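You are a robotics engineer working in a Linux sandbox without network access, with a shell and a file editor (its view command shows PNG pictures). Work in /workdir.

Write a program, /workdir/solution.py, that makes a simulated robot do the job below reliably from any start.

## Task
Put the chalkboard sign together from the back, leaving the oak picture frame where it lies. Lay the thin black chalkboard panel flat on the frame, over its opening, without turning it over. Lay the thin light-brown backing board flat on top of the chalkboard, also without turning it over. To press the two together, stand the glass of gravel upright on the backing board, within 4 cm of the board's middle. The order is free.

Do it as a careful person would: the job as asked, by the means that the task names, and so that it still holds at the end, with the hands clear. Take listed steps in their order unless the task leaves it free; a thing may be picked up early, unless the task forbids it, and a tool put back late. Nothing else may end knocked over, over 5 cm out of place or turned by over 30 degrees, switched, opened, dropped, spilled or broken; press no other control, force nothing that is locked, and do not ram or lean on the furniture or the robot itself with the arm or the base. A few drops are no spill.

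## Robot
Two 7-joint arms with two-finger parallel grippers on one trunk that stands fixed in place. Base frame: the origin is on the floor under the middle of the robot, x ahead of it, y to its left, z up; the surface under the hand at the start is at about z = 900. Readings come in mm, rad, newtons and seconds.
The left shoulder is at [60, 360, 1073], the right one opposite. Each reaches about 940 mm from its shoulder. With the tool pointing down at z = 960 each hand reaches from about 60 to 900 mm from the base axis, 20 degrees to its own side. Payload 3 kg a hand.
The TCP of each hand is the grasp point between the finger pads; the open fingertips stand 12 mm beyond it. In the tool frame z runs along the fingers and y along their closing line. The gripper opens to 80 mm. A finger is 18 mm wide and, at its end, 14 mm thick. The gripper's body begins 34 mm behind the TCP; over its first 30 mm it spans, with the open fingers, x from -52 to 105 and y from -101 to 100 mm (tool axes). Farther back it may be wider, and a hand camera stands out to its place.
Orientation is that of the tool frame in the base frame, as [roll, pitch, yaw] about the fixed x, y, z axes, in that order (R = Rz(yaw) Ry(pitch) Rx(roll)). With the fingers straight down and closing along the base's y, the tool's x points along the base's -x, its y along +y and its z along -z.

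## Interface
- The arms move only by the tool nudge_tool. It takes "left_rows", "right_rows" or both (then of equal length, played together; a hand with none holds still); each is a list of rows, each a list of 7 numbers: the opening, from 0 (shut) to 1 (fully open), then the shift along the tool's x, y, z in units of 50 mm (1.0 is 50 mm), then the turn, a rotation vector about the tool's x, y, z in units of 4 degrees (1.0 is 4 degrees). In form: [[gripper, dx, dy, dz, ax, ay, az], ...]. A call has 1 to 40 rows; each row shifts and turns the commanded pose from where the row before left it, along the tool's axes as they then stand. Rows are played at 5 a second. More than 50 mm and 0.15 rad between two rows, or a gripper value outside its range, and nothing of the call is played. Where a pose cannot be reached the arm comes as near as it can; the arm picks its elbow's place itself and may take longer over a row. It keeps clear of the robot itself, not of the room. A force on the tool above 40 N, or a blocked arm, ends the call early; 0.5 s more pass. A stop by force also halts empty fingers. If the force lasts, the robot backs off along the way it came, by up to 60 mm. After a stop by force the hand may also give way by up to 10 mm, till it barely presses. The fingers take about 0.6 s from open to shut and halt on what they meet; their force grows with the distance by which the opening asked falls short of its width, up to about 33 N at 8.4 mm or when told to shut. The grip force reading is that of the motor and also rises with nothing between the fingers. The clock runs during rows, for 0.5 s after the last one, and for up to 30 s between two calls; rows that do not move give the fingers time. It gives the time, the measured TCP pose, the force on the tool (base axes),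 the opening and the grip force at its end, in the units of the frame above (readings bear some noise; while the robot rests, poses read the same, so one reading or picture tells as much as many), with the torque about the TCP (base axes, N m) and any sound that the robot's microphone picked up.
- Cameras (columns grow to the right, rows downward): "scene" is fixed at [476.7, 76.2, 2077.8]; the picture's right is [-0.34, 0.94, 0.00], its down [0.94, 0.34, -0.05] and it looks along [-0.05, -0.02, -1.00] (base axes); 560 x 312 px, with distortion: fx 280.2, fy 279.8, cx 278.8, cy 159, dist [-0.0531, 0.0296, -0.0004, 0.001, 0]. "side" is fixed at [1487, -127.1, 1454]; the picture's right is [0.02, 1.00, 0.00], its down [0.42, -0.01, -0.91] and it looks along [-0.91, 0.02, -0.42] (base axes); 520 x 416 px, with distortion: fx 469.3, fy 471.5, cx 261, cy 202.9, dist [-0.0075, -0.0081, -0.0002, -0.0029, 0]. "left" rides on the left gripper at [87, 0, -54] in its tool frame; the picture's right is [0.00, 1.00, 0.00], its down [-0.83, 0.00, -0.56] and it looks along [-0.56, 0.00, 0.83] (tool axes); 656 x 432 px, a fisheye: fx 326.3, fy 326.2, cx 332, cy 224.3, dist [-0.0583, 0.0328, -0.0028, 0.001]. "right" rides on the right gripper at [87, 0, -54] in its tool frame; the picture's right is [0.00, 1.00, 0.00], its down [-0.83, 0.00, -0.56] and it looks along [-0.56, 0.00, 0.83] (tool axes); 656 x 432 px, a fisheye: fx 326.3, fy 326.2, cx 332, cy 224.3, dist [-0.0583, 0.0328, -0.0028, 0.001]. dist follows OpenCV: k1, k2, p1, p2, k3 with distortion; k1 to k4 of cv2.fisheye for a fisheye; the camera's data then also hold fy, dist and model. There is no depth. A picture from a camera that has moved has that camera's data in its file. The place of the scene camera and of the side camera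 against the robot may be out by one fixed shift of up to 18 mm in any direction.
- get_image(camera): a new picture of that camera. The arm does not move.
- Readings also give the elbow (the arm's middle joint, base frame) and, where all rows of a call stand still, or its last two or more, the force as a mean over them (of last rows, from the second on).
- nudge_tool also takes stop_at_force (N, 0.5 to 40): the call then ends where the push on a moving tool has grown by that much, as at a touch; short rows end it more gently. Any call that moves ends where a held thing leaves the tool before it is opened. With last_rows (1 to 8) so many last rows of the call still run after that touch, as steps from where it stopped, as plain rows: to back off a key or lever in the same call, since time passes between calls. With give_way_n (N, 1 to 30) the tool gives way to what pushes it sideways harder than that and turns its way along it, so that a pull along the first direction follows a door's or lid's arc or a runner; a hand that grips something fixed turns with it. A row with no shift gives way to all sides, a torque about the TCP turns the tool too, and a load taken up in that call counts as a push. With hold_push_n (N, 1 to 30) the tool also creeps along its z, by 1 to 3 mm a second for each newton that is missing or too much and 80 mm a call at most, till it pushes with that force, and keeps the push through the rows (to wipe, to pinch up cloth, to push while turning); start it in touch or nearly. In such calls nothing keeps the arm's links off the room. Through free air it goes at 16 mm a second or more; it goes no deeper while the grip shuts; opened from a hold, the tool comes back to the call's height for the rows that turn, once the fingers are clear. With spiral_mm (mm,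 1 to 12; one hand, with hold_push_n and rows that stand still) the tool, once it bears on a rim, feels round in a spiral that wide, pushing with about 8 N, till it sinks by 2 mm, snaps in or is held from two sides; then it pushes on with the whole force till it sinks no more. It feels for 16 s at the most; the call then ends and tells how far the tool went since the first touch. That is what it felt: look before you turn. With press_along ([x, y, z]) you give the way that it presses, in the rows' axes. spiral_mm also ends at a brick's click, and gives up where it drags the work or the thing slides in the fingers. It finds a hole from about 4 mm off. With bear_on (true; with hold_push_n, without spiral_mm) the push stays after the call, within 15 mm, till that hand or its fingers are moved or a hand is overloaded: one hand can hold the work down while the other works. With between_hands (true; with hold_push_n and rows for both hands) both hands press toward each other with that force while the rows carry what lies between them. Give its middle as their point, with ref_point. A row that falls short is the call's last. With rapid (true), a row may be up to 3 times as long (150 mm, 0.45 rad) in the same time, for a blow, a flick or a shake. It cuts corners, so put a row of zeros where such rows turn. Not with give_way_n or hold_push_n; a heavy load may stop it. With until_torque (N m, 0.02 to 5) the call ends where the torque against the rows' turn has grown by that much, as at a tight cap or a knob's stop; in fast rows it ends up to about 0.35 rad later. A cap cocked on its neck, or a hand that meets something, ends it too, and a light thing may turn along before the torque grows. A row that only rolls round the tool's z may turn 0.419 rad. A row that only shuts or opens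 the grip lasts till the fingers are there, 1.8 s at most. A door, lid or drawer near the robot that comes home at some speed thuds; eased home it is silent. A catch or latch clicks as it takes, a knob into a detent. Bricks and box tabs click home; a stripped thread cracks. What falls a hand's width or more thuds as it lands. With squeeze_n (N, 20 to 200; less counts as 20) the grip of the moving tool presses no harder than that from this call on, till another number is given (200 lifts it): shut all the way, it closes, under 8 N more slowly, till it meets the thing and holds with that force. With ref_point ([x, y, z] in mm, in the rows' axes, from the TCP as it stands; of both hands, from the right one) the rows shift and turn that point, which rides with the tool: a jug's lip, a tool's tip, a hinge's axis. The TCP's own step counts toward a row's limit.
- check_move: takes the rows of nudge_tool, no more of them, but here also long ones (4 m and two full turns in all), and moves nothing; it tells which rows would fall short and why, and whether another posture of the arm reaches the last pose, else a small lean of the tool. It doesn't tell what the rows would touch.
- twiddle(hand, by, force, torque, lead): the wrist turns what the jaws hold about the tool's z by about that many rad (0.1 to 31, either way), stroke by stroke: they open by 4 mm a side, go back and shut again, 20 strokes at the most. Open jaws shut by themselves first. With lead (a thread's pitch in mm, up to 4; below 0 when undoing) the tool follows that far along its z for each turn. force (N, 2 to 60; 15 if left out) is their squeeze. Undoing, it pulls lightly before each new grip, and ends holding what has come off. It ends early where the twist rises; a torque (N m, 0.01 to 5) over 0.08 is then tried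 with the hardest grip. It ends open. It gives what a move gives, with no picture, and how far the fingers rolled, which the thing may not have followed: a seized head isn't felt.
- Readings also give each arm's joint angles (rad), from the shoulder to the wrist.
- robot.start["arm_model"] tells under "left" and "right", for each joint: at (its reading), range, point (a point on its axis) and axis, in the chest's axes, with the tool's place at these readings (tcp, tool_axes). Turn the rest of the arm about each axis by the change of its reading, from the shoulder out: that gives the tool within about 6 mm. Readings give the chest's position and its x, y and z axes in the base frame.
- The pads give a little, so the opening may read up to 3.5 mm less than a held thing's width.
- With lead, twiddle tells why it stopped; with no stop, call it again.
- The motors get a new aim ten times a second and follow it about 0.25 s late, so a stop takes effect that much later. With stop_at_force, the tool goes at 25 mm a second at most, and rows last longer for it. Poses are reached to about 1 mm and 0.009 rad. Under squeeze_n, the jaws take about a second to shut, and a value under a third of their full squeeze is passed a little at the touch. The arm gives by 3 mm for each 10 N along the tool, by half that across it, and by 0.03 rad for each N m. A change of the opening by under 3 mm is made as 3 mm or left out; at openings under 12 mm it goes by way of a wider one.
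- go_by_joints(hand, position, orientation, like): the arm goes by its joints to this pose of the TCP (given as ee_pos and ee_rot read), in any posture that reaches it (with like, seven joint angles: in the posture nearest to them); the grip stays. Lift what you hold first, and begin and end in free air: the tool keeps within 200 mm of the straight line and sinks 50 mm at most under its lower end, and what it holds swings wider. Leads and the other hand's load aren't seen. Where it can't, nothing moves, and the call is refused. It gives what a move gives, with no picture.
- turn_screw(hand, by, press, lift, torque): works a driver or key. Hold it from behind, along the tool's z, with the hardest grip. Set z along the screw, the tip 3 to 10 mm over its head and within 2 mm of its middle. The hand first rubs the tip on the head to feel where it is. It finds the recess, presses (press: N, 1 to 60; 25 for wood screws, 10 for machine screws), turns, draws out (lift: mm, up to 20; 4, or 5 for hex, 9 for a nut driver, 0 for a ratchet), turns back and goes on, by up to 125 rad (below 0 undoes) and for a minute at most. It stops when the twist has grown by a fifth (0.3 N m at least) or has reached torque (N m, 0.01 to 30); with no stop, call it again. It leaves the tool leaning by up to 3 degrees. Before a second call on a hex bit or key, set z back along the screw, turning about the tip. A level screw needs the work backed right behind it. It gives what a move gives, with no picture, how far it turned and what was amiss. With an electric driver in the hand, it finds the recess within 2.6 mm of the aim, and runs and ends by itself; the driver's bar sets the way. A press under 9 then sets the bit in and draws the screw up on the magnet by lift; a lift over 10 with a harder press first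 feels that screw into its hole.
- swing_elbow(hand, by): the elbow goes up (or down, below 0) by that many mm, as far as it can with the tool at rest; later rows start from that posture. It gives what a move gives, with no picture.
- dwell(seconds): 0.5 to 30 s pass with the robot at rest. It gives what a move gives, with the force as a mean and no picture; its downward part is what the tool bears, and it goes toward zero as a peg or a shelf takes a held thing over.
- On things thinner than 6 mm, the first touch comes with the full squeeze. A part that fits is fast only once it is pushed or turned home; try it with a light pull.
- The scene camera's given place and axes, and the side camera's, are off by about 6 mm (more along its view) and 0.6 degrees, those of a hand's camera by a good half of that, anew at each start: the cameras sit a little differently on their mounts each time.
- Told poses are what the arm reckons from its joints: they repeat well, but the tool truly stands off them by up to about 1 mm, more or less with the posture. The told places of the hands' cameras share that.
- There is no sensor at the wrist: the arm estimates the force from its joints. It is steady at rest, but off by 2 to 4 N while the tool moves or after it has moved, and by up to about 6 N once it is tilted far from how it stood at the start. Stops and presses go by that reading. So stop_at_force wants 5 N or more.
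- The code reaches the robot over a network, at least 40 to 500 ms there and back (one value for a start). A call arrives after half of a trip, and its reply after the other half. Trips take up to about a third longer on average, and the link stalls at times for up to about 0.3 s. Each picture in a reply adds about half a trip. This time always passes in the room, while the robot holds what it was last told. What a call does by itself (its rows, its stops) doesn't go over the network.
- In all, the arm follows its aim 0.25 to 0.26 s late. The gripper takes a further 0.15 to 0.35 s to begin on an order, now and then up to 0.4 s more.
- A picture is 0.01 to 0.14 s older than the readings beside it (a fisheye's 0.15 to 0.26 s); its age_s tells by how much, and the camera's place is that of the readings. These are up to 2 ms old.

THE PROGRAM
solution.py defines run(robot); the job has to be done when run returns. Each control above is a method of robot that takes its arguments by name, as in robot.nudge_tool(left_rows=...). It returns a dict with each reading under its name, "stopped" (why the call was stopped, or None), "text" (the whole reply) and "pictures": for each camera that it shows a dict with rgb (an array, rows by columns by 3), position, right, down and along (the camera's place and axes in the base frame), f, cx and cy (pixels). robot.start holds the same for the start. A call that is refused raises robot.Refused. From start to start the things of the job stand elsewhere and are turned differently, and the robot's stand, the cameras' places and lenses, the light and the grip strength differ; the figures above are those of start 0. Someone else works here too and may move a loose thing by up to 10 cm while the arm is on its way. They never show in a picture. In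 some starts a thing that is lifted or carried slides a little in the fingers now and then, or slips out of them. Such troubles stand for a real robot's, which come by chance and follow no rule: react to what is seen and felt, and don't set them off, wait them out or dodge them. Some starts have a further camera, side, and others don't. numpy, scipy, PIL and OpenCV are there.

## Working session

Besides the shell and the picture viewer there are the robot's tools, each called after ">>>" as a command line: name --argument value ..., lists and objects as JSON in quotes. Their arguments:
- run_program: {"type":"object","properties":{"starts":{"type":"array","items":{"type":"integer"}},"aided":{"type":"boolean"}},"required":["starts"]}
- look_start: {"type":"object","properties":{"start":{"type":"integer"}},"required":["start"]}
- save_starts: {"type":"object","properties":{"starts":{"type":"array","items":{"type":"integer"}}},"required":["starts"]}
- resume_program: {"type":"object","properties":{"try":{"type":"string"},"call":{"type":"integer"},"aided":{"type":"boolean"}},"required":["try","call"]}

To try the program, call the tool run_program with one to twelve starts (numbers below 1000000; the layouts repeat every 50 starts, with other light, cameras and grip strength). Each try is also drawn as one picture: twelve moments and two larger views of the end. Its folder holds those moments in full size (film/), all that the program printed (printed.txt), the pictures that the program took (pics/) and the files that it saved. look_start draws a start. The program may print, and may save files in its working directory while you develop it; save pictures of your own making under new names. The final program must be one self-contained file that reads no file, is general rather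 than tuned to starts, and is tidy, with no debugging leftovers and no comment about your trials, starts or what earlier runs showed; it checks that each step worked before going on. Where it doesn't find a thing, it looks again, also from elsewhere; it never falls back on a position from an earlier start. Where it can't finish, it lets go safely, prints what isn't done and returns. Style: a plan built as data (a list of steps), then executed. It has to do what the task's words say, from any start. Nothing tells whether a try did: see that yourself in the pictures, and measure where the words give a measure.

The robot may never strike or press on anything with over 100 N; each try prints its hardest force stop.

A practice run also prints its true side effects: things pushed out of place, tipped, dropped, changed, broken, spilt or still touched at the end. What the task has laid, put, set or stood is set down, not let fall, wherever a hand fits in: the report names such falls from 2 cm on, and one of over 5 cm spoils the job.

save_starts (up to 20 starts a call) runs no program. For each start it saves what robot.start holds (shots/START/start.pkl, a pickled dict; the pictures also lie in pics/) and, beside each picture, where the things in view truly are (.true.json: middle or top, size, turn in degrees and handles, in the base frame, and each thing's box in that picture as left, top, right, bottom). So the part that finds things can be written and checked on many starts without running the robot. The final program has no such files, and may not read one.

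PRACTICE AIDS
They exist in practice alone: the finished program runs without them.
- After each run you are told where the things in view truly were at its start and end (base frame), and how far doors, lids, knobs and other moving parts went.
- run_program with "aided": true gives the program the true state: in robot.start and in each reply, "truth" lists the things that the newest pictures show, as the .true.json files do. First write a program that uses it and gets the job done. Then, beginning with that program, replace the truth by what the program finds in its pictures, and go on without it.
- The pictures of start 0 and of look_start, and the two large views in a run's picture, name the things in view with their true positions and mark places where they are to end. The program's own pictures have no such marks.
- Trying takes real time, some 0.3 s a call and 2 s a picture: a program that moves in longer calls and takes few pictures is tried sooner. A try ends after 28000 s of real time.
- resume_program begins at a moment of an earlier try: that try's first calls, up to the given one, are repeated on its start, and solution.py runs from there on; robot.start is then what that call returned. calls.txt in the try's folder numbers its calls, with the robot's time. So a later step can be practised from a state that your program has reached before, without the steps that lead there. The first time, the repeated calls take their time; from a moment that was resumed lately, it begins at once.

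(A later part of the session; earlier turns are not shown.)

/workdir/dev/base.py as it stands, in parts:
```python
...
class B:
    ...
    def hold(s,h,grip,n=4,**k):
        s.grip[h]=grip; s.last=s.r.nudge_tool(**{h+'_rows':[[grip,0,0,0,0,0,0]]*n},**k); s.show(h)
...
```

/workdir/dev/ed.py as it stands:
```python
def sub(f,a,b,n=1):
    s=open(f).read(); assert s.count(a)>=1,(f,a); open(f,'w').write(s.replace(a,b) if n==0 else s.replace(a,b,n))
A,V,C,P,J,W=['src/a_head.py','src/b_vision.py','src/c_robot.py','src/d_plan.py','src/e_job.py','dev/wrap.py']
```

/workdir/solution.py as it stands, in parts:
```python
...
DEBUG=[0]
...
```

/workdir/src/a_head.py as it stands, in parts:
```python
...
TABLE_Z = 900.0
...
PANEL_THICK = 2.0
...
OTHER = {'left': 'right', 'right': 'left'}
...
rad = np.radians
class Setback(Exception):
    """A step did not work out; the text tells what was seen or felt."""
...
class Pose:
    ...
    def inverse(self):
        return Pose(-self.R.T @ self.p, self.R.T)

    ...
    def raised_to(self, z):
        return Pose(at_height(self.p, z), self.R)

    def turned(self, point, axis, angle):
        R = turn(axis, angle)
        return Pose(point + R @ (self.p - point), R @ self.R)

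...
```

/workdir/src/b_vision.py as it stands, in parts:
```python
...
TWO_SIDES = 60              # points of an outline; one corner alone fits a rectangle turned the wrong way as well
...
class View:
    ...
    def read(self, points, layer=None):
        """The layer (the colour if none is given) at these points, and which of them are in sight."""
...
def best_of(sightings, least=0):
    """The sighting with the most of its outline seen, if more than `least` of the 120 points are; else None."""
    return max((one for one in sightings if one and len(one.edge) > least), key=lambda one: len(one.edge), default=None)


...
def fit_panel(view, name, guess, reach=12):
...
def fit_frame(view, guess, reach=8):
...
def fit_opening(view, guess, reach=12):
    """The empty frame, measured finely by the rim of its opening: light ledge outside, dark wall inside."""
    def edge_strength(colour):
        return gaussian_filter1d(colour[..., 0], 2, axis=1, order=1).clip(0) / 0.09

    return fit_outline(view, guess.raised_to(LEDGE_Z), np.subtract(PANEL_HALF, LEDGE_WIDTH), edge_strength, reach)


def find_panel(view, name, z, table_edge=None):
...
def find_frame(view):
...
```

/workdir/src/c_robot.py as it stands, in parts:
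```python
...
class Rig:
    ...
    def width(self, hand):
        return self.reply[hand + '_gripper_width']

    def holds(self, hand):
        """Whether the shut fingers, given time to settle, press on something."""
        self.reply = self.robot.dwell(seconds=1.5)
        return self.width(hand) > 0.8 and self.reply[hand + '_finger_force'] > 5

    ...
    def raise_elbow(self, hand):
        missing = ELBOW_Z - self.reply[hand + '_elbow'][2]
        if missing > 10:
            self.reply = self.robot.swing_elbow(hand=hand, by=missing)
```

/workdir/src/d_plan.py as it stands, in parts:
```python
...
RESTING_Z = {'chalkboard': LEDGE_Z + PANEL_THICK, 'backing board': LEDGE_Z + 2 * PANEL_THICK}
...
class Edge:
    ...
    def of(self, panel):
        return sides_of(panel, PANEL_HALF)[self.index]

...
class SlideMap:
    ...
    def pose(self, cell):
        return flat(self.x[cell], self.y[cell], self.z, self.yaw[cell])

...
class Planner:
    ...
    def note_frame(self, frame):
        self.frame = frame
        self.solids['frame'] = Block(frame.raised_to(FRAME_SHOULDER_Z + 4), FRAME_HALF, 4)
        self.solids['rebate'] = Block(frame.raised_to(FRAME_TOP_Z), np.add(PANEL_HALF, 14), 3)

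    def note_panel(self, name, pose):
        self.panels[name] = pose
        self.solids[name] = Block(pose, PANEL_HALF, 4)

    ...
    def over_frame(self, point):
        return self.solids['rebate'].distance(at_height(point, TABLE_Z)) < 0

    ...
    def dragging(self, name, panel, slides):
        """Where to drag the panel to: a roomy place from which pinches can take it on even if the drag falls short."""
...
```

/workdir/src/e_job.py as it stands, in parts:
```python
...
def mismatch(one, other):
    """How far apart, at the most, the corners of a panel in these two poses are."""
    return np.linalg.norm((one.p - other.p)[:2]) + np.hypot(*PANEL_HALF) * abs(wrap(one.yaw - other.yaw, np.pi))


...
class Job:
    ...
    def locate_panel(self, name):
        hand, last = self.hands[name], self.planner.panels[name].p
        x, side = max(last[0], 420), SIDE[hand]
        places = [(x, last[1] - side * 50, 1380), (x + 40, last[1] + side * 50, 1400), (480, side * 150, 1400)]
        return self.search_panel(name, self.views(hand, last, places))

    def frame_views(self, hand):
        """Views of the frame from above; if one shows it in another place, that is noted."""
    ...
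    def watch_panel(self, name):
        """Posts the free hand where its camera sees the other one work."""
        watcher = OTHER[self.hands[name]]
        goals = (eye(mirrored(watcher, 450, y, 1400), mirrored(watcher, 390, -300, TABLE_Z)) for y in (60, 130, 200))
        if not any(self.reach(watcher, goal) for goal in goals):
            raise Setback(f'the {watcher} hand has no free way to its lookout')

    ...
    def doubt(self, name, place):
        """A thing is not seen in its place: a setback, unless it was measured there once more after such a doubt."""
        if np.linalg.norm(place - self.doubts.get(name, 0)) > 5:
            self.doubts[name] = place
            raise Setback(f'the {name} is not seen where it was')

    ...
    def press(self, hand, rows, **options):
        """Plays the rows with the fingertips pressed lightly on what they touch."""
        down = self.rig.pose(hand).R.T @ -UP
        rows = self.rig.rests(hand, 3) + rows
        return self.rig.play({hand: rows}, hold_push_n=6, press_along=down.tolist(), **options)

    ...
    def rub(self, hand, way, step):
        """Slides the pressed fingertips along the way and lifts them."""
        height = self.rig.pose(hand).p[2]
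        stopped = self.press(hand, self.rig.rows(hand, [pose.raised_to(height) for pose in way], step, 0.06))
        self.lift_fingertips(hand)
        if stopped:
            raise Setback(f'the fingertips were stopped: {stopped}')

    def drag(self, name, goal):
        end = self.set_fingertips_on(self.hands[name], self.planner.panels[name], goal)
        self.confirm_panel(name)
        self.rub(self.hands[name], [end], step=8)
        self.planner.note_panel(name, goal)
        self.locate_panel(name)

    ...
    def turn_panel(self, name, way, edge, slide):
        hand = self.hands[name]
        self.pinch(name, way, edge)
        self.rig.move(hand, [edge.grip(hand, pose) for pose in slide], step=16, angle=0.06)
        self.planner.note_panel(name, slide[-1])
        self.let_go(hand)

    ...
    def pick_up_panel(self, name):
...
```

```bash
cd /workdir; cat src/e_job.py
```

```text
# ---------------------------------------------------------------- the job

PANELS = ('chalkboard', 'backing board')
ON_TABLE_Z = TABLE_Z + PANEL_THICK
WIGGLE = np.array([(0, 0, 0), (1, 1, 0), (-1, 1, 0), (-1, -1, 0), (1, -1, 0), (0, 0, 0)])


def overview(hand, shift=(0, 0, 0)):
    return eye(mirrored(hand, 470, 300, 1420) + shift, mirrored(hand, 470, 260, TABLE_Z))


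def mismatch(one, other):
    """How far apart, at the most, the corners of a panel in these two poses are."""
    return np.linalg.norm((one.p - other.p)[:2]) + np.hypot(*PANEL_HALF) * abs(wrap(one.yaw - other.yaw, np.pi))


@dataclass
class Load:
    """What a hand carries."""
    name: str
    hand: str
    hold: Pose              # the tool's pose in the thing's axes
    trail: list             # the thing's poses since it was gripped
    edge: Edge = None


class Job:
    """The steps of the job, and what is known between them."""

    def __init__(self, robot):
        self.rig = Rig(robot)
        self.planner = Planner(self.rig)
        self.mounts = {hand: flat(0, 0, 0, 0) for hand in SIDE}
        self.casts = {hand: np.zeros(3) for hand in SIDE}
        self.hands = {}
        self.load = None
        self.doubts = {}
        self.finished = set()
        self.setbacks = 0

    # ---- looking

    def view(self, hand, picture=None):
        return View(picture or self.rig.picture(hand), self.mounts[hand], self.casts[hand])

    def reach(self, hand, goal):
        """Takes the empty hand to the goal, if there is a free way, and tells whether there was."""
        here = self.rig.pose(hand)
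        if np.linalg.norm(here.p - goal.p) < 5 and np.abs(here.R - goal.R).max() < 0.03:
            return True
        way, _ = self.planner.route(hand, goal)
        if way:
            self.rig.move(hand, way)
        return bool(way)

    def park(self, hand):
        if not self.reach(hand, overview(hand)):
            raise Setback(f'there is no free way back for the {hand} hand')
        self.rig.raise_elbow(hand)

    def views(self, hand, target, places):
        """Views of the target from one place after the other, as far as the hand can get there."""
        for place in places:
            if self.reach(hand, eye(np.array(place, float), target)):
                view = self.view(hand)
                self.notice_glass(view)
                yield view

    def notice_glass(self, view):
        """Notes the glass anew if the view plainly shows it in another place on the table."""
        planner, foot = self.planner, find_glass(view, TABLE_Z, least=0.45)
        if foot is not None and not planner.over_frame(foot) and np.linalg.norm(foot - planner.glass) > 15:
            if DEBUG: DEBUG.append(('changed', 'glass', foot))
            planner.note_glass(foot)

    def search_panel(self, name, views):
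        """Finds the panel, lying on the table or on the frame, in the first view that shows it."""
        for view in views:
            sightings = [find_panel(view, name, z, self.planner.edge) for z in (ON_TABLE_Z, RESTING_Z[name])]
            sightings = [sighting for sighting, raised in zip(sightings, (False, True))
                         if sighting and self.planner.over_frame(sighting.pose.p) == raised]
            if sightings:
                self.planner.note_panel(name, max(sightings, key=lambda sighting: len(sighting.edge)).pose)
                return self.planner.panels[name]
        raise Setback(f'the {name} was not found')

    def locate_panel(self, name):
        hand, last = self.hands[name], self.planner.panels[name].p
        x, side = max(last[0], 420), SIDE[hand]
        places = [(x, last[1] - side * 50, 1380), (x + 40, last[1] + side * 50, 1400), (480, side * 150, 1400)]
        return self.search_panel(name, self.views(hand, last, places))

    def frame_views(self, hand):
        """Views of the frame from above; if one shows it in another place, that is noted."""
        frame = self.planner.frame
        places = [mirrored(hand, *place) + (min(frame.p[0], 540), frame.p[1], 0)
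                  for place in ((0, 50, 1380), (0, 50, 1330), (-40, 100, 1340), (40, 140, 1370), (0, 210, 1400))]
        for view in self.views(hand, frame.p, places):
            moved = None if fit_frame(view, frame) else find_frame(view)
            if moved and mismatch(moved.pose, frame) > 20:
                if DEBUG: log(' CHANGED frame', moved.pose.p)
                self.planner.note_frame(moved.pose)
            yield view

    def locate_rebate(self, hand):
        """Measures the frame from above: by its opening, or by the chalkboard once that lies in it."""
        last = self.planner.frame
        for view in self.frame_views(hand):
            rough = find_frame(view) or fit_frame(view, last)
            if not rough:
                continue
            if 'chalkboard' not in self.finished:
                fine = fit_opening(view, rough.pose)
            else:
                fine = fit_panel(view, 'chalkboard', rough.pose.raised_to(RESTING_Z['chalkboard']), reach=14)
                if not fine:
                    self.finished.remove('chalkboard')
                    raise Setback('the chalkboard is not seen in the frame')
            if fine:
                self.planner.note_frame(fine.pose)
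                return self.locate_rebate(hand) if np.linalg.norm((fine.pose.p - last.p)[:2]) > 40 else None
        raise Setback('the frame was not found')

    def watch_panel(self, name):
        """Posts the free hand where its camera sees the other one work."""
        watcher = OTHER[self.hands[name]]
        goals = (eye(mirrored(watcher, 450, y, 1400), mirrored(watcher, 390, -300, TABLE_Z)) for y in (60, 130, 200))
        if not any(self.reach(watcher, goal) for goal in goals):
            raise Setback(f'the {watcher} hand has no free way to its lookout')

    def confirm_panel(self, name):
        """Makes sure, through the free hand's camera, that the panel still lies where it is thought to."""
        view, panel = self.view(OTHER[self.hands[name]]), self.planner.panels[name]
        sighting = fit_panel(view, name, panel) or find_panel(view, name, panel.p[2], self.planner.edge)
        if DEBUG: DEBUG.append(('confirm', sighting and round(mismatch(sighting.pose, panel), 1)))
        if sighting and mismatch(sighting.pose, panel) > 16:
            self.planner.note_panel(name, sighting.pose)
            raise Setback(f'the {name} lies elsewhere now')

    def doubt(self, name, place):
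        """A thing is not seen in its place: a setback, unless it was measured there once more after such a doubt."""
        if np.linalg.norm(place - self.doubts.get(name, 0)) > 5:
            self.doubts[name] = place
            raise Setback(f'the {name} is not seen where it was')

    # ---- getting to know the table

    def calibrate(self, hand, name, first):
        """Finds how the hand's camera sits on its mount, from three views of one panel."""
        middle, side = first.pose.p, SIDE[hand]
        x = max(middle[0], 400)
        sightings = [first]
        for place, yaw in (((x, middle[1] + side * 280, 1300), 0), ((x, middle[1] - side * 40, 1300), side * rad(80))):
            places = (np.array(place) - share * mirrored(hand, 0, 70, -20) for share in (0, 1, 2))
            if any(self.reach(hand, eye(place, at_height(place, TABLE_Z), yaw)) for place in places):
                sightings.append(find_panel(self.view(hand), name, ON_TABLE_Z))
        error = mount_error(sightings) if len(sightings) == 3 and all(sightings) else None
        if error is None and self.setbacks < 3:
            raise Setback(f'the views of the {name} did not agree')
        self.mounts[hand] = self.mounts[hand] @ (error or flat(0, 0, 0, 0))

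    def survey(self, _):
        rig, planner = self.rig, self.planner
        shift = 50 * heading(2.4 * self.setbacks) * min(self.setbacks, 1)
        rig.move_all({hand: [rig.pose(hand).raised_to(1260), overview(hand, shift)] for hand in SIDE})
        pictures = {hand: rig.picture(hand) for hand in SIDE}
        for hand, picture in pictures.items():
            self.casts[hand] = self.casts[hand] + self.view(hand, picture).colour_cast()

        calibrated = set()
        for name in PANELS:
            sightings = {hand: find_panel(self.view(hand, pictures[hand]), name, ON_TABLE_Z) for hand in SIDE}
            hand = next((hand for hand in SIDE if sightings[hand] and SIDE[hand] * sightings[hand].pose.p[1] > 0), None)
            if not hand:
                raise Setback(f'the {name} was not found')
            self.hands[name] = hand
            planner.note_panel(name, sightings[hand].pose)
            if hand not in calibrated:
                self.calibrate(hand, name, sightings[hand])
                calibrated.add(hand)

        overviews = {hand: self.view(hand, picture) for hand, picture in pictures.items()}
        rig.move_all({hand: [eye(mirrored(hand, 560, 220, 1400), mirrored(hand, 780, 120, TABLE_Z))] for hand in SIDE})
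        views = [*overviews.values(), *map(self.view, SIDE)]
        frame = max(filter(None, map(find_frame, views)), key=lambda sighting: len(sighting.edge), default=None)
        glass = next((foot for foot in (find_glass(view, TABLE_Z) for view in views[::-1]) if foot is not None), None)
        if not frame or glass is None:
            raise Setback(f'the {"glass" if frame else "frame"} was not found')
        edges = list(filter(None, (find_table_edge(view, frame.pose) for view in overviews.values())))
        if not edges:
            raise Setback("the table's edge was not found")
        planner.note_table(min(edges))
        planner.note_frame(frame.pose)
        planner.note_glass(glass)
        known = [planner.solids[name] for name in ('frame', 'rebate', 'glass', *PANELS)]
        clutter = [find_clutter(view, planner.edge, known) for view in overviews.values()]
        planner.note_obstacles(find_glue_gun(views),
                               np.vstack([own[SIDE[hand] * own[:, 1] > 150] for hand, own in zip(SIDE, clutter)]))
        self.park('left')
        self.locate_rebate('right')
        self.finished.add('table')

    # ---- sliding a panel

    def touch_down(self, hand, surface_z):
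        """Lowers the fingertips onto a surface at this height."""
        goal = self.rig.pose(hand).raised_to(surface_z + FINGERTIP - 8)
        for _ in range(3):
            touched = self.rig.feel(hand, goal, step=4)
            if self.rig.pose(hand).p[2] < surface_z + FINGERTIP + 12:
                break
        else:
            raise Setback('the fingertips met something too high up')
        if not touched:
            raise Setback('the fingertips met nothing')

    def set_fingertips_on(self, hand, panel, goal, opening=1):
        """Touches the panel where the hand can drag it to the goal from, and gives the hand's pose at the goal."""
        plan = self.planner.rubbing(hand, panel, goal, opening)
        if not plan:
            raise Setback(f'the {hand} hand has no free way to press on the panel')
        self.rig.opening[hand] = opening
        self.rig.move(hand, plan[0])
        self.touch_down(hand, panel.p[2])
        return plan[1]

    def press(self, hand, rows, **options):
        """Plays the rows with the fingertips pressed lightly on what they touch."""
        down = self.rig.pose(hand).R.T @ -UP
        rows = self.rig.rests(hand, 3) + rows
        return self.rig.play({hand: rows}, hold_push_n=6, press_along=down.tolist(), **options)

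    def lift_fingertips(self, hand):
        self.rig.move(hand, [self.rig.pose(hand).shifted(UP * 45)], step=15)

    def rub(self, hand, way, step):
        """Slides the pressed fingertips along the way and lifts them."""
        height = self.rig.pose(hand).p[2]
        stopped = self.press(hand, self.rig.rows(hand, [pose.raised_to(height) for pose in way], step, 0.06))
        self.lift_fingertips(hand)
        if stopped:
            raise Setback(f'the fingertips were stopped: {stopped}')

    def drag(self, name, goal):
        end = self.set_fingertips_on(self.hands[name], self.planner.panels[name], goal)
        self.confirm_panel(name)
        self.rub(self.hands[name], [end], step=8)
        self.planner.note_panel(name, goal)
        self.locate_panel(name)

    def pinch(self, name, way, edge):
        """Comes along the way, slips the fingers over the panel's jutting edge and shuts them."""
        hand, panel = self.hands[name], self.planner.panels[name]
        self.rig.opening[hand] = PINCH_OPENING
        self.rig.move(hand, way)
        self.confirm_panel(name)
        if self.rig.feel(hand, edge.grip(hand, panel), step=5, force=9):
            raise Setback(f'the hand met something on its way to the {name}')
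        self.rig.set_fingers(hand, 0)
        if self.rig.width(hand) > 5:
            raise Setback(f'the fingers did not shut on the {name}')

    def turn_panel(self, name, way, edge, slide):
        hand = self.hands[name]
        self.pinch(name, way, edge)
        self.rig.move(hand, [edge.grip(hand, pose) for pose in slide], step=16, angle=0.06)
        self.planner.note_panel(name, slide[-1])
        self.let_go(hand)

    def let_go(self, hand):
        """Opens the fingers and draws the hand back along them."""
        level = abs(self.rig.pose(hand).R[2, 2]) < 0.2
        self.rig.set_fingers(hand, max(self.rig.opening[hand], PINCH_OPENING) if level else 1, rows=2)
        self.rig.move(hand, [self.rig.pose(hand).backed(STAND_OFF)], step=15)

    def on_frame(self, name):
        return self.planner.over_frame(self.planner.panels[name].p)

    def pickup_of(self, name, edges):
        hand, panel = self.hands[name], self.planner.panels[name]
        plans = ((edge, self.planner.pickup(hand, name, panel, edge)) for edge in edges)
        return next(((edge, *plan) for edge, plan in plans if plan), None)

    def edges_of(self, name):
        edges = self.planner.edges_to_take(self.hands[name], name, self.planner.panels[name])
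        if not edges:
            raise Setback(f'the hand has no room to lay the {name} on the frame')
        return edges

    def bring_to_edge(self, name):
        """Drags and turns the panel till a level hand can take it at the table's edge."""
        hand = self.hands[name]
        self.locate_panel(name)
        if self.on_frame(name):
            return
        self.watch_panel(name)
        for _ in range(10):
            panel, edges = self.planner.panels[name], self.edges_of(name)
            if self.pickup_of(name, edges):
                return
            slides = SlideMap(self.planner, hand, name, panel, edges)
            turning = self.planner.turning(hand, name, panel, edges, slides)
            if turning:
                self.turn_panel(name, *turning)
                continue
            goal = self.planner.dragging(name, panel, slides)
            if not goal:
                break
            self.drag(name, goal)
        raise Setback(f'the {name} could not be brought to where the hand can take it')

    # ---- carrying and laying a panel

    def carry(self, way, step=25, angle=0.07):
        for pose in way:
            self.rig.move(self.load.hand, [pose], step, angle)
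            self.load.trail.append(pose @ self.load.hold.inverse())

    def measure_hold(self, view):
        """Finds how the carried panel sits in the fingers and tells by how much that changed; None if it isn't seen."""
        load = self.load
        name, tool = load.name, self.rig.pose(load.hand)
        expected = tool @ load.hold.inverse()
        sighting = fit_panel(view, name, expected)
        if not sighting and expected.R[2, 2] > 0.999:
            sighting = find_panel(view, name, expected.p[2])
        if DEBUG: DEBUG.append(('hold', sighting and sighting.pose, expected))
        if not sighting:
            return None
        seen = max((sighting.pose @ flat(0, 0, 0, spin) for spin in (0, np.pi)), key=lambda pose: pose.R[:, 0] @ expected.R[:, 0])
        load.hold = seen.inverse() @ tool
        return mismatch(seen, expected)

    def pick_up_panel(self, name):
        if self.on_frame(name):
            return
        hand, panel = self.hands[name], self.planner.panels[name]
        plan = self.pickup_of(name, self.edges_of(name))
        if not plan:
            raise Setback(f'the hand cannot take the {name} where it lies')
        edge, way, lift = plan
        self.pinch(name, way, edge)
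        self.load = Load(name, hand, panel.inverse() @ self.rig.pose(hand), [panel], edge)
        self.carry(lift, step=15, angle=0.05)
        if not self.rig.holds(hand):
            raise Setback(f'the {name} did not come along')
        self.measure_hold(self.view(OTHER[hand]))
        self.rig.raise_elbow(hand)

    def lay_panel(self, name):
        """Carries the panel over the frame, sets its far edge on the ledge and lowers the other."""
        if self.on_frame(name):
            return
        rig, load, hand = self.rig, self.load, self.load.hand
        self.locate_rebate(OTHER[hand])
        ways = (self.planner.carry_way(hand, name, load.hold, load.edge, rig.angles(hand), room) for room in (1, -3))
        way = next(filter(None, ways), None)
        if not way:
            raise Setback(f'there is no free way to carry the {name}')
        self.carry(way[:-1])
        if self.measure_hold(self.view(OTHER[hand])) is None:
            raise Setback(f'the {name} is not seen in the hand')
        rest = resting_pose(hand, self.planner.frame, load.edge, name)
        propped = propped_pose(rest, load.edge)
        for _ in range(3):
            self.carry([propped.shifted(UP * HOVER) @ load.hold], step=12, angle=0.05)
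            view = self.view(OTHER[hand])
            if (self.measure_hold(view) or 0) < 4:
                break
        if name == 'chalkboard' and not fit_frame(view, self.planner.frame):
            self.doubt('frame', self.planner.frame.p)
        rig.move(hand, [propped.shifted(UP * 8) @ load.hold], step=6)
        rig.move(hand, [propped @ load.hold], step=3)
        self.release_panel(name, rest)

    def release_panel(self, name, rest):
        """One hand lowers the propped panel while the other keeps it from following the finger that is drawn away."""
        rig, hand, edge = self.rig, self.load.hand, self.load.edge
        helper, way = OTHER[hand], release_way(rig.pose(hand), rest, edge)
        rig.set_fingers(hand, 1, rows=7)
        self.load = None
        leaning = propped_pose(rest, edge, LAY_RISE - OPENING / 2)
        normal, _, distance, _ = edge.of(leaning)
        spot = leaning.shifted((35 - distance) * normal)
        self.planner.note_panel(name, leaning)
        try:
            self.set_fingertips_on(helper, spot, spot, opening=0)
            self.press(helper, rig.rests(helper, 3), bear_on=True)
        finally:
            rig.move(hand, way[:2], step=5, angle=0.04)
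            rig.move(hand, way[2:], step=3)
            rig.move(hand, [way[-1].backed(40)], step=15)
            self.planner.note_panel(name, rest)
        self.lift_fingertips(helper)
        rig.opening[helper] = 1

    def seat_panel(self, name):
        """The hand that measured the rebate presses on the panel and nudges it till it lies square in there."""
        hand = OTHER[self.hands[name]]
        self.park(self.hands[name])
        for attempt, allowed in enumerate((0, 2, 2.5, 3, 4, 6)):
            panel, frame = self.search_panel(name, self.frame_views(hand)), self.planner.frame
            if not self.on_frame(name):
                raise Setback(f'the {name} lies on the table')
            if DEBUG: DEBUG.append(('seat', (panel.p - frame.p)[:2].round(1), float(round(np.degrees(wrap(panel.yaw - frame.yaw, np.pi)), 2))))
            if mismatch(panel, frame) < allowed:
                self.finished.add(name)
                return self.park(hand)
            goal = flat(*frame.p[:2], panel.p[2], panel.yaw + wrap(frame.yaw - panel.yaw, np.pi))
            end = self.set_fingertips_on(hand, panel, goal)
            self.rub(hand, [end.shifted(shift * min(1.5 + 0.5 * attempt, 3)) for shift in WIGGLE], step=3)
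        raise Setback(f'the {name} does not settle in the rebate')

    # ---- the glass

    def locate_glass(self, hand):
        """Measures the glass from close above; it may stand on the table or on the board."""
        last = self.planner.glass
        toward = unit(at_height(last - mirrored(hand, *SHOULDER), 0))
        places = [last - back * toward + UP * up for back, up in ((140, 400), (230, 400), (310, 400), (350, 470))]
        for view in self.views(hand, last + UP * 80, places):
            for z in (TABLE_Z, RESTING_Z['backing board']):
                foot = find_glass(view, z)
                if foot is not None and self.planner.over_frame(foot) == (z > TABLE_Z):
                    self.planner.note_glass(foot)
                    return foot
        raise Setback('the glass was not found')

    def confirm_glass(self, hand):
        """Makes sure from just above that the glass still stands where it was measured."""
        foot = self.planner.glass
        seen, plainness = fit_glass(self.view(hand), foot, 40)
        if DEBUG: DEBUG.append(('rim', (seen - foot)[:2].round(1), round(float(plainness), 2)))
        if plainness < 0.2 or np.linalg.norm(seen - foot) > 8:
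            self.doubt('glass', foot)

    def glass_goal(self):
        return at_height(self.planner.frame.p, RESTING_Z['backing board'])

    def glass_in_place(self):
        return np.linalg.norm(self.planner.glass - self.glass_goal()) < 25

    def pick_up_glass(self, _):
        rig, planner = self.rig, self.planner
        for hand in sorted(SIDE, key=lambda hand: -SIDE[hand] * planner.glass[1]):
            self.park(OTHER[hand])
            self.locate_glass(hand)
            if self.glass_in_place():
                return
            plan = planner.glass_pickup(hand, self.glass_goal())
            if plan:
                break
        else:
            raise Setback('neither hand has a free way to the glass')
        way, before, grip = plan
        rig.opening[hand] = 1
        rig.move(hand, way)
        self.confirm_glass(hand)
        if rig.feel(hand, before, step=5) or rig.feel(hand, grip, step=4):
            raise Setback('the hand met something on its way round the glass')
        rig.set_fingers(hand, 0, rows=4)
        if abs(rig.width(hand) - 2 * GLASS_RADIUS) > 7:
            raise Setback('the fingers did not shut round the glass')
        stand = flat(*planner.glass, 0)
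        self.load = Load('glass', hand, stand.inverse() @ rig.pose(hand), [stand])

    def stand_glass(self, _):
        if self.glass_in_place():
            return
        rig, load, hand = self.rig, self.load, self.load.hand
        way = self.planner.glass_way(hand, rig.pose(hand), self.glass_goal(), rig.angles(hand))
        if not way:
            raise Setback('there is no free way to carry the glass')
        self.carry(way[:-1], step=18, angle=0.06)
        touched = rig.feel(hand, way[-1].shifted(-UP * 22), step=2, force=6)
        if not touched:
            raise Setback('the glass did not touch the board')
        self.planner.note_glass(self.glass_goal())
        self.load = None
        self.let_go(hand)

    def check_sign(self, _):
        hand = min(SIDE, key=lambda hand: self.rig.pose(hand).p[2])
        self.locate_glass(hand)
        if not self.glass_in_place():
            raise Setback("the glass does not stand at the board's middle")
        self.park(hand)
        self.finished.add('glass')

    # ---- after a setback

    def note_fall(self, load):
        """Notes a thing that has slipped out as lying under the place where the hand lost it."""
        lost = self.rig.pose(load.hand) @ load.hold.inverse()
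        raised = self.planner.over_frame(lost.p)
        if load.name == 'glass':
            self.planner.note_glass(at_height(lost.p, RESTING_Z['backing board'] if raised else TABLE_Z))
        else:
            self.planner.note_panel(load.name, flat(*lost.p[:2], FRAME_TOP_Z if raised else ON_TABLE_Z, lost.yaw))

    def clear_hands(self):
        """Puts back what is carried and draws the hands away."""
        load, self.load = self.load, None
        if load and self.rig.holds(load.hand):
            for pose in load.trail[::-1]:
                self.rig.move(load.hand, [pose @ load.hold], step=15, angle=0.05)
        elif load:
            self.note_fall(load)
        for hand in SIDE:
            if self.rig.pose(hand).p[2] < 1030:
                self.let_go(hand)
            self.rig.opening[hand] = 1


@dataclass
class Step:
    action: callable
    thing: str
    words: str


PLAN = [
    Step(Job.survey, 'table', 'find the things on the table'),
    *(Step(action, name, words.format(name)) for name in PANELS for action, words in (
        (Job.bring_to_edge, "slide the {} to the table's edge"),
        (Job.pick_up_panel, 'pick up the {}'),
        (Job.lay_panel, 'lay the {} on the frame'),
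        (Job.seat_panel, 'seat the {} in the rebate'))),
    Step(Job.pick_up_glass, 'glass', 'pick up the glass'),
    Step(Job.stand_glass, 'glass', 'stand the glass on the backing board'),
    Step(Job.check_sign, 'glass', 'check the sign'),
]
MOST_SETBACKS = 12


def run(robot):
    """Works through the plan; after a setback, the thing in hand is begun afresh."""
    job = Job(robot)
    while True:
        todo = [step for step in PLAN if step.thing not in job.finished]
        if not todo:
            return print('The sign is put together and the glass stands on it.')
        if job.setbacks > MOST_SETBACKS:
            return print('Not done:', '; '.join(step.words for step in todo))
        try:
            for step in todo:
                step.action(job, step.thing)
        except (Setback, robot.Refused) as trouble:
            print(f'Could not {step.words}: {trouble}')
            job.setbacks += 1
            try:
                job.clear_hands()
            except (Setback, robot.Refused) as trouble:
                print(f'Could not clear the hands: {trouble}')
```

```bash
cd /workdir; head -50 runs/018_start60/log.txt | cut -c1-170; cat dev/lv.py; cat dev/sim.py
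```

```text
  0    0 find the things on the table
 11   16  mount left [-0.8  1.6 -2.5] [-0.   0.2 -0. ]
 17   27  mount right [ 2.3  2.6 -3.5] [-0.4 -0.1  0. ]
 26   41  frame right [480.9  -0.5] 0.1 8659 err [ 0.9 -0.5] 0.1 | z 921.0 tilt 0
 26   41  edge 302.0 glass [856.5  15.5 900. ] err [-0.5 -1.5] -87.0 | z 950.0 tilt 0 frame err [ 0.9 -0.5] 0.1 | z 921.0 tilt 0
 26   41 slide the chalkboard to the table's edge
 29   44  panel [419.8 448.2] 0.2 err [-0.2  1.2] 0.2 | z 901.0 tilt 0
 30   47  drag to [352. 448.] 0.2
 32   56  touch 15.3 w 79.9 
 34   57  confirm 3.3 6099 err [-0.2  1.2] 0.2 | z 901.0 tilt 0
 39   66  panel [387.7 448.3] -1.5 err [-0.3  1.3] 0.5 | z 901.0 tilt 0
 39   66  drag to [352. 448.] -1.5
 41   74  touch 15.4 w 79.9 
 43   76  confirm 3.5 7199 err [-0.3  1.3] 0.5 | z 901.0 tilt 0
 48   84  panel [374.5 448.7] -1.0 err [-0.5  1.7] -0.0 | z 901.0 tilt 0
 48   84  turn to [340. 448.] 26.0 by 109.5 45
 51   93  confirm 4.3 9089 err [-0.5  1.7] -0.0 | z 901.0 tilt 0
 53   98  pinched 109.5 45 2.2 36.4
 56  104  turn to [340. 448.] 32.0 by 10 15
 59  111  confirm 6.0 9299 err [1. 2.] 1.0 | z 901.0 tilt 0
 61  116  pinched 10 15 2.2 36.3
 64  121 pick up the chalkboard
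 67  128  confirm 8.5 9499 err [2. 3.] 1.0 | z 901.0 tilt 0
 69  133  pinched 0 0 2.2 35.6
 72  139  holds True 2.2 35.6
 74  140  hold 38.6 9403 err [ -4.1 -13.8] -2.3 | z 1052.0 tilt 3 || expected err [-4.2 13.7] 0.8 | 
 74  140 lay the chalkboard on the frame
 77  144  frame right [480.4  -0.5] 0.1 8659 err [ 0.4 -0.5] 0.1 | z 921.0 tilt 0
 82  152  hold 22.2 1980 err [-24.1 -10.6] 0.8 | z 1000.0 tilt 21 || expected err [ -3.5 -15.2] 1.1 
 85  156  hold 27.2 9700 err [-4.1 -2.8] -1.0 | z 994.0 tilt 19 || expected err [-13.3  -2.1] 4.0 
 88  159  hold 9.8 9500 err [-4.8 -5.1] -1.2 | z 992.0 tilt 19 || expected err [-0.9 -3.4] 0.3 | 
 91  162  hold 5.8 9600 err [-4.1 -4.5] -1.0 | z 993.0 tilt 19 || expected err [-1.7 -4.9] -0.1 |
 96  174  touch 17.3 w 0.0 None
101  185 seat the chalkboard in the rebate
105  192  panel [481.4   1.7] 0.1 err [0.4 0.7] 0.1 | z 941.0 tilt 1
108  200  touch 18.3 w 79.9 ('seat', array([1. , 2.2]), -0.02)
113  208  panel [482.   -0.4] 0.2 err [ 1.  -0.4] 0.2 | z 938.0 tilt 0
114  212  seated ('seat', array([1.6, 0.1]), 0.06) err [-0.6 -0.5] 0.1 | z 938.0 tilt 0
114  212 slide the backing board to the table's edge
117  214  panel [ 420.  -400.1] 0.0 err [-0.  -0.1] 0.0 | z 901.0 tilt 0
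118  218  drag to [ 352. -448.] 0.0
120  225  touch 15.1 w 79.9 
122  227  confirm 1.6 5992 err [-0.  -0.1] 0.0 | z 901.0 tilt 0
127  236  panel [ 352.8 -446.7] -0.1 err [0.8 0.3] -0.1 | z 901.0 tilt 0
127  236  turn to [ 340. -448.] -33.1 by -109.5 -15
130  243  confirm 2.4 9898 err [0.8 0.3] -0.1 | z 901.0 tilt 0
132  248  pinched -109.5 -15 1.7 35.5
135  255 pick up the backing board
138  260  confirm 4.3 9998 err [ 1. -1.] -0.1 | z 901.0 tilt 0
140  265  pinched 0 0 1.7 36.2
import pickle,sys,time,glob
DEBUG=[0]; exec(open('src/a_head.py').read()+open('src/b_vision.py').read())
np.set_printoptions(precision=1,suppress=True,linewidth=200)
def views(run):
    D=pickle.load(open(glob.glob(f'runs/{run}*/views.pkl')[0] if '/' not in run else run+'/views.pkl','rb'))
    return {d[0]:(d[1],View(d[2],Pose(*d[3]),d[4]),d[5]) for d in D if d[0]!='solids'}
def tpose(T,n,z): t=T[n]; return flat(*t['centre'][:2],z,rad(t['yaw']))
def rect(v,pose,half=(200,240),step=.6):
    g=pose.place(ground((-half[0],half[0]),(-half[1],half[1]),0,step)); a,ok=v.read(g,v.picture['rgb']); return a[...,::-1].copy()
def sup(): return ''.join(str(min(9,int(x*10))) for x in DEBUG[-1][0])+' %4.1f'%DEBUG[-1][1][3]
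"""Offline planner check: a stand-in rig that follows ways with the arm model."""
import pickle,sys,time,collections
sys.path.insert(0,'.'); from summ2 import truth
DEBUG=[0]; exec(''.join(open(f'src/{n}.py').read() for n in('a_head','b_vision','c_robot','d_plan')))
np.set_printoptions(precision=0,suppress=True,linewidth=200)
class Fake(Rig):
    def __init__(s,st):
        class R: start=st
        Rig.__init__(s,R); s.q={h:s.arms[h].home.copy() for h in SIDE}
    def angles(s,h): return s.q[h]
    def pose(s,h): return s.arms[h].forward(s.q[h])[0]
    def go(s,h,way):
        r=s.arms[h].follow(s.q[h],steps_between(s.pose(h),way,30,0.14)); assert r,'reach'; s.q[h]=r[-1]
def why():
    c=collections.Counter(x.split()[0] for x in DEBUG[1:] if isinstance(x,str)); del DEBUG[1:]; return dict(c)
def world(s,rng=None):
    T=truth(s); st=pickle.load(open(f'shots/{s}/start.pkl','rb')); rig=Fake(st); P=Planner(rig)
    rag=T['cotton rag']['centre']; xe=round((rag[0]-307)/10)*10; y0=round((rag[1]+472)/10)*10
    f=lambda n,z:flat(*T[n]['centre'][:2],z,rad(T[n]['yaw']))
    P.note_table(xe); P.note_frame(f('oak picture frame',921)); P.note_glass(at_height(T['glass of gravel']['centre'],900))
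    g=flat(xe+433,y0+293,0,rad(-14))
    pts=[(x,y,z) for x in range(-115,110,10) for y in (-25,0,25) for z in range(1050,1117,11)]+[(x,y,z) for x in range(-105,10,10) for y in (-40,-20,0,20,40) for z in (912,930,945)]+[(x,y,z) for x in range(-80,-20,10) for y in (-20,0,20) for z in range(950,1050,12)]
    P.solids['glue gun']=Cloud(g.place(pts),22)
    cl=[(xe+240+48*np.cos(a),y0-695+48*np.sin(a),910) for a in np.arange(0,6.3,.2)]+[(xe+x,y0-751+y,910) for x in range(60,140,8) for y in (-20,0,10)]+[(xe+x+22*np.cos(a),y0+724+22*np.sin(a),910) for x in (155,258) for a in np.arange(0,6.3,.4)]+[(xe+265,y0-y,910) for y in range(385,590,10)]
    P.solids['clutter']=Cloud(np.vstack([np.array(cl),np.array(cl)+(0,0,18)]),12)
    panels={'chalkboard':f('chalkboard panel',902),'backing board':f('backing board',902)}
    for n,p in panels.items(): P.note_panel(n,p)
    for h in SIDE: rig.go(h,[rig.pose(h).raised_to(1260),eye(mirrored(h,470,300,1420),mirrored(h,470,260,900))])
    return rig,P,panels
from itertools import islice
def panel_job(rig,P,h,name,panel,rng):
    o=OTHER[h]; rig.go(o,[eye(mirrored(o,450,80,1400),mirrored(o,450,-200,900))]); log=[]
    for it in range(7):
        why(); es=P.edges_to_take(h,name,panel)
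        if not es: return log+['NO LAY',why()]
        for e in es:
            why(); way=P.pickup(h,name,panel,e)
            if way: break
        rest=resting_pose(h,P.frame,e,name)
        if way:
            g=e.grip(h,panel); rig.go(h,way[0]+[g]+way[1]); rig.q[h]=rig.arms[h].with_elbow_raised(rig.q[h]); cw=P.carry_way(h,name,panel.inverse()@g,e,rig.q[h],1); rig.go(h,cw)
            log.append(f'pick s{e.offset*SIDE[h]}/{np.degrees(e.slant)*SIDE[h]:.0f} in{min((p@g.inverse()@panel).p[0] for p in cw)-P.edge:.0f}z{cw[1].p[2]:.0f}'); P.note_panel(name,rest)
            pr=cw[-1].shifted(-UP*HOVER); rig.go(h,[pr,*release_way(pr,rest,e)]); rig.go(o,[eye(mirrored(o,470,300,1420),mirrored(o,470,260,900))])
            for dy,z in ((60,1390),(60,1330),(120,1330)):
                way,_=P.route(h,eye(np.array([min(rest.p[0],500),rest.p[1]+SIDE[h]*dy,z]),rest.p))
                if way: break
            if not way: return log+['NO LOOK',why()]
            rig.go(h,way); way,_=P.route(h,Pose(at_height(rest.p,975),pointing(0,np.pi/2)))
            if not way: return log+['NO SEAT',why()]
            rig.go(h,way); way,_=P.route(h,eye(mirrored(h,470,300,1420),mirrored(h,470,260,900))); rig.go(h,way); return log
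        w=why(); M=SlideMap(P,h,name,panel,es); t=P.turning(h,name,panel,es,M)
        if t:
            way,pe,slide=t
            rig.go(h,way+[pe.grip(h,p) for p in [panel]+slide]+[pe.grip(h,slide[-1]).backed(50)]); log.append(f'turn {np.degrees(wrap(slide[-1].yaw-panel.yaw)):.0f} {slide[-1].p[:2]}'); panel=slide[-1]
        else:
            w=why(); d=P.dragging(name,panel,M)
            if d is None: return log+['NO DRAG',why()]
            r=P.rubbing(h,panel,d,1)
            if not r: return log+['NO DRAG ROUTE',why()]
            sh=d.p-panel.p; tw=wrap(d.yaw-panel.yaw)
            rig.go(h,r[0]+[r[0][-1].raised_to(917),r[1]])
            panel=panel.turned(panel.p,UP,tw*rng.uniform(.3,1.1)).shifted(sh*rng.uniform(.87,.96)); log.append(f'drag {sh[:2]} {np.degrees(tw):.0f}')
            way,_=P.route(h,eye(np.array([max(panel.p[0],420),panel.p[1]-SIDE[h]*50,1380]),panel.p))
            if not way: return log+['NO PANEL LOOK',why()]
            rig.go(h,way)
        P.note_panel(name,panel)
    return log+['LOOP',w]
def glass_job(rig,P):
    foot=at_height(P.frame.p,941)
    for h in sorted(SIDE,key=lambda h:np.linalg.norm(P.glass-mirrored(h,*SHOULDER))):
        r=P.glass_pickup(h,foot)
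        if r: return h,'pitch %.0f swing %.0f flip %d'%(np.degrees(np.arcsin(-r[2].R[2,2])),np.degrees(bearing(r[2].p-r[1].p)-bearing(P.glass-mirrored(h,*SHOULDER))),r[1].R[2,0]>0),len(r[0])
    return 'NO GLASS',why()
if __name__=='__main__':
  for s in map(int,sys.argv[1:]):
    rig,P,panels=world(s); t0=time.time(); rng=np.random.default_rng(s)
    a=panel_job(rig,P,'left','chalkboard',panels['chalkboard'],rng); 
    rig.q['left']=rig.arms['left'].posture_for(eye(mirrored('left',470,300,1420),mirrored('left',470,260,900)))
    b=panel_job(rig,P,'right','backing board',panels['backing board'],rng); t1=time.time()
    for h in SIDE: rig.q[h]=rig.arms[h].posture_for(eye(mirrored(h,470,300,1420),mirrored(h,470,260,900)))
    why(); g=glass_job(rig,P)
    print(s,*a,'||',*b,'||',*g,'%.0f %.0f'%(t1-t0,time.time()-t1),flush=True)
```

```bash
cd /workdir; cp -r src src_old2; cat > /tmp/e1.py <<'EOF'
exec(open('dev/ed.py').read())
# 1 rebate
s=open(J).read()
a=s.index("    def locate_rebate(self, hand):"); b=s.index("    def watch_panel(self, name):")
s=s[:a]+'''    def search_rebate(self, hand):
        """The frame's pose, measured by its opening, or by the chalkboard once that lies in it."""
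        for view in self.frame_views(hand):
            rough = best_of([fit_frame(view, self.planner.frame), find_frame(view)])
            if not rough:
                continue
            if 'chalkboard' not in self.finished:
                fine = fit_opening(view, rough.pose)
            else:
                fine = fit_panel(view, 'chalkboard', rough.pose.raised_to(RESTING_Z['chalkboard']), reach=14)
                if not fine:
                    self.finished.remove('chalkboard')
                    raise Setback('the chalkboard is not seen in the frame')
            if fine and len(fine.edge) > TWO_SIDES:
                return fine.pose
        raise Setback('the frame was not found')

    def locate_rebate(self, hand):
        """Measures the frame, and once more if the camera was not right above it."""
        for _ in range(2):
            last = self.planner.frame
            self.planner.note_frame(self.search_rebate(hand))
            if np.linalg.norm((self.planner.frame.p - last.p)[:2]) < 40:
                return

'''+s[b:]
open(J,'w').write(s)
sub(J,'''            sightings = [sighting for sighting, raised in zip(sightings, (False, True))
                         if sighting and self.planner.over_frame(sighting.pose.p) == raised]
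            if sightings:
                self.planner.note_panel(name, max(sightings, key=lambda sighting: len(sighting.edge)).pose)
                return self.planner.panels[name]
''','''            best = best_of(sighting for sighting, raised in zip(sightings, (False, True))
                           if sighting and self.planner.over_frame(sighting.pose.p) == raised)
            if best:
                self.planner.note_panel(name, best.pose)
                return best.pose
''')
sub(J,"frame = max(filter(None, map(find_frame, views)), key=lambda sighting: len(sighting.edge), default=None)","frame = best_of(map(find_frame, views))")
# 6 confirm
sub(J,'''        sighting = fit_panel(view, name, panel) or find_panel(view, name, panel.p[2], self.planner.edge)
        if DEBUG: DEBUG.append(('confirm', sighting and round(mismatch(sighting.pose, panel), 1)))
        if sighting and mismatch(sighting.pose, panel) > 16:
            self.planner.note_panel(name, sighting.pose)
            raise Setback(f'the {name} lies elsewhere now')
''','''        sighting = fit_panel(view, name, panel)
        if DEBUG: DEBUG.append(('confirm', sighting and round(mismatch(sighting.pose, panel), 1)))
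        if not sighting or mismatch(sighting.pose, panel) > 14:
            self.doubt(name, panel.p)
''')
sub(J,"np.linalg.norm(seen - foot) > 8","np.linalg.norm(seen - foot) > 10")
sub(J,'''        if self.rig.width(hand) > 5:
            raise Setback(f'the fingers did not shut on the {name}')''','''        if not self.rig.holds(hand) or self.rig.width(hand) > 5:
            raise Setback(f'the fingers did not shut on the {name}')''')
# 4 push
sub(J,'''    def press(self, hand, rows, **options):''','''    def press(self, hand, rows, push=LIGHT_PUSH, **options):''')
sub(J,"hold_push_n=6,","hold_push_n=push,")
sub(J,'''    def rub(self, hand, way, step):''','''    def rub(self, hand, way, step, push=LIGHT_PUSH):''')
sub(J,"for pose in way], step, 0.06))","for pose in way], step, 0.06), push)")
sub(J,"self.rub(self.hands[name], [end], step=8)","self.rub(self.hands[name], [end], step=8, push=DRAG_PUSH)")
sub(J,"ON_TABLE_Z = TABLE_Z + PANEL_THICK\n","ON_TABLE_Z = TABLE_Z + PANEL_THICK\nLIGHT_PUSH, DRAG_PUSH = 6, 10       # newtons\n")
sub(J,"pressed lightly on what","pressed on what")
# 5 look again before a drag
sub(J,'''        self.watch_panel(name)
        for _ in range(10):
            panel, edges''','''        self.watch_panel(name)
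        measured = True
        for _ in range(12):
            panel, edges''')
sub(J,'''                self.turn_panel(name, *turning)
                continue
            goal = self.planner.dragging(name, panel, slides)
            if not goal:
                break
            self.drag(name, goal)
''','''                self.turn_panel(name, *turning)
                measured = False
                continue
            if measured:
                goal = self.planner.dragging(name, panel, slides)
                if not goal:
                    break
                self.drag(name, goal)
            self.locate_panel(name)
            measured = True
''')
sub(J,'''        self.planner.note_panel(name, goal)
        self.locate_panel(name)
''','''        self.planner.note_panel(name, goal)
''')
# 2 hold
s=open(J).read()
a=s.index("    def measure_hold(self, view):"); b=s.index("    def pick_up_panel(self, name):")
s=s[:a]+'''    def sight_load(self, view):
        """The carried panel's pose as it is thought to be, and as it is seen (less any droop) or None."""
        load, tool = self.load, self.rig.pose(self.load.hand)
        expected = tool @ load.hold.inverse()
        along, seen, most = load.edge.of(expected)[1], None, 0
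        for droop in range(0, 31, 3):
            sighting = fit_panel(view, load.name, expected.turned(tool.p, along, -rad(droop)), reach=20)
            if sighting and len(sighting.edge) > 1.15 * most:
                seen, most = sighting.pose.turned(tool.p, along, rad(droop)), len(sighting.edge)
                if DEBUG: DEBUG.append(('droop', droop, most))
        if DEBUG: DEBUG.append(('hold', seen, expected))
        return expected, seen

    def measure_hold(self, view):
        """Notes how the carried panel sits in the fingers and tells by how much that changed; None if it isn't seen."""
        expected, seen = self.sight_load(view)
        if not seen:
            return None
        self.load.hold = seen.inverse() @ self.rig.pose(self.load.hand)
        return mismatch(seen, expected)

'''+s[b:]
open(J,'w').write(s)
sub(J,'''        self.measure_hold(self.view(OTHER[hand]))
        self.rig.raise_elbow(hand)''','''        expected, seen = self.sight_load(self.view(OTHER[hand]))
        if not seen or mismatch(seen, expected) > 17:
            self.doubt('grip', panel.p, f'the {name} has slid in the fingers')
        self.rig.raise_elbow(hand)''')
EOF
python3 /tmp/e1.py; grep -n "doubt" src/e_job.py
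```

```text
39:        self.doubts = {}
145:            self.doubt(name, panel.p)
147:    def doubt(self, name, place):
148:        """A thing is not seen in its place: a setback, unless it was measured there once more after such a doubt."""
149:        if np.linalg.norm(place - self.doubts.get(name, 0)) > 5:
150:            self.doubts[name] = place
366:            self.doubt('grip', panel.p, f'the {name} has slid in the fingers')
390:            self.doubt('frame', self.planner.frame.p)
454:            self.doubt('glass', foot)
```

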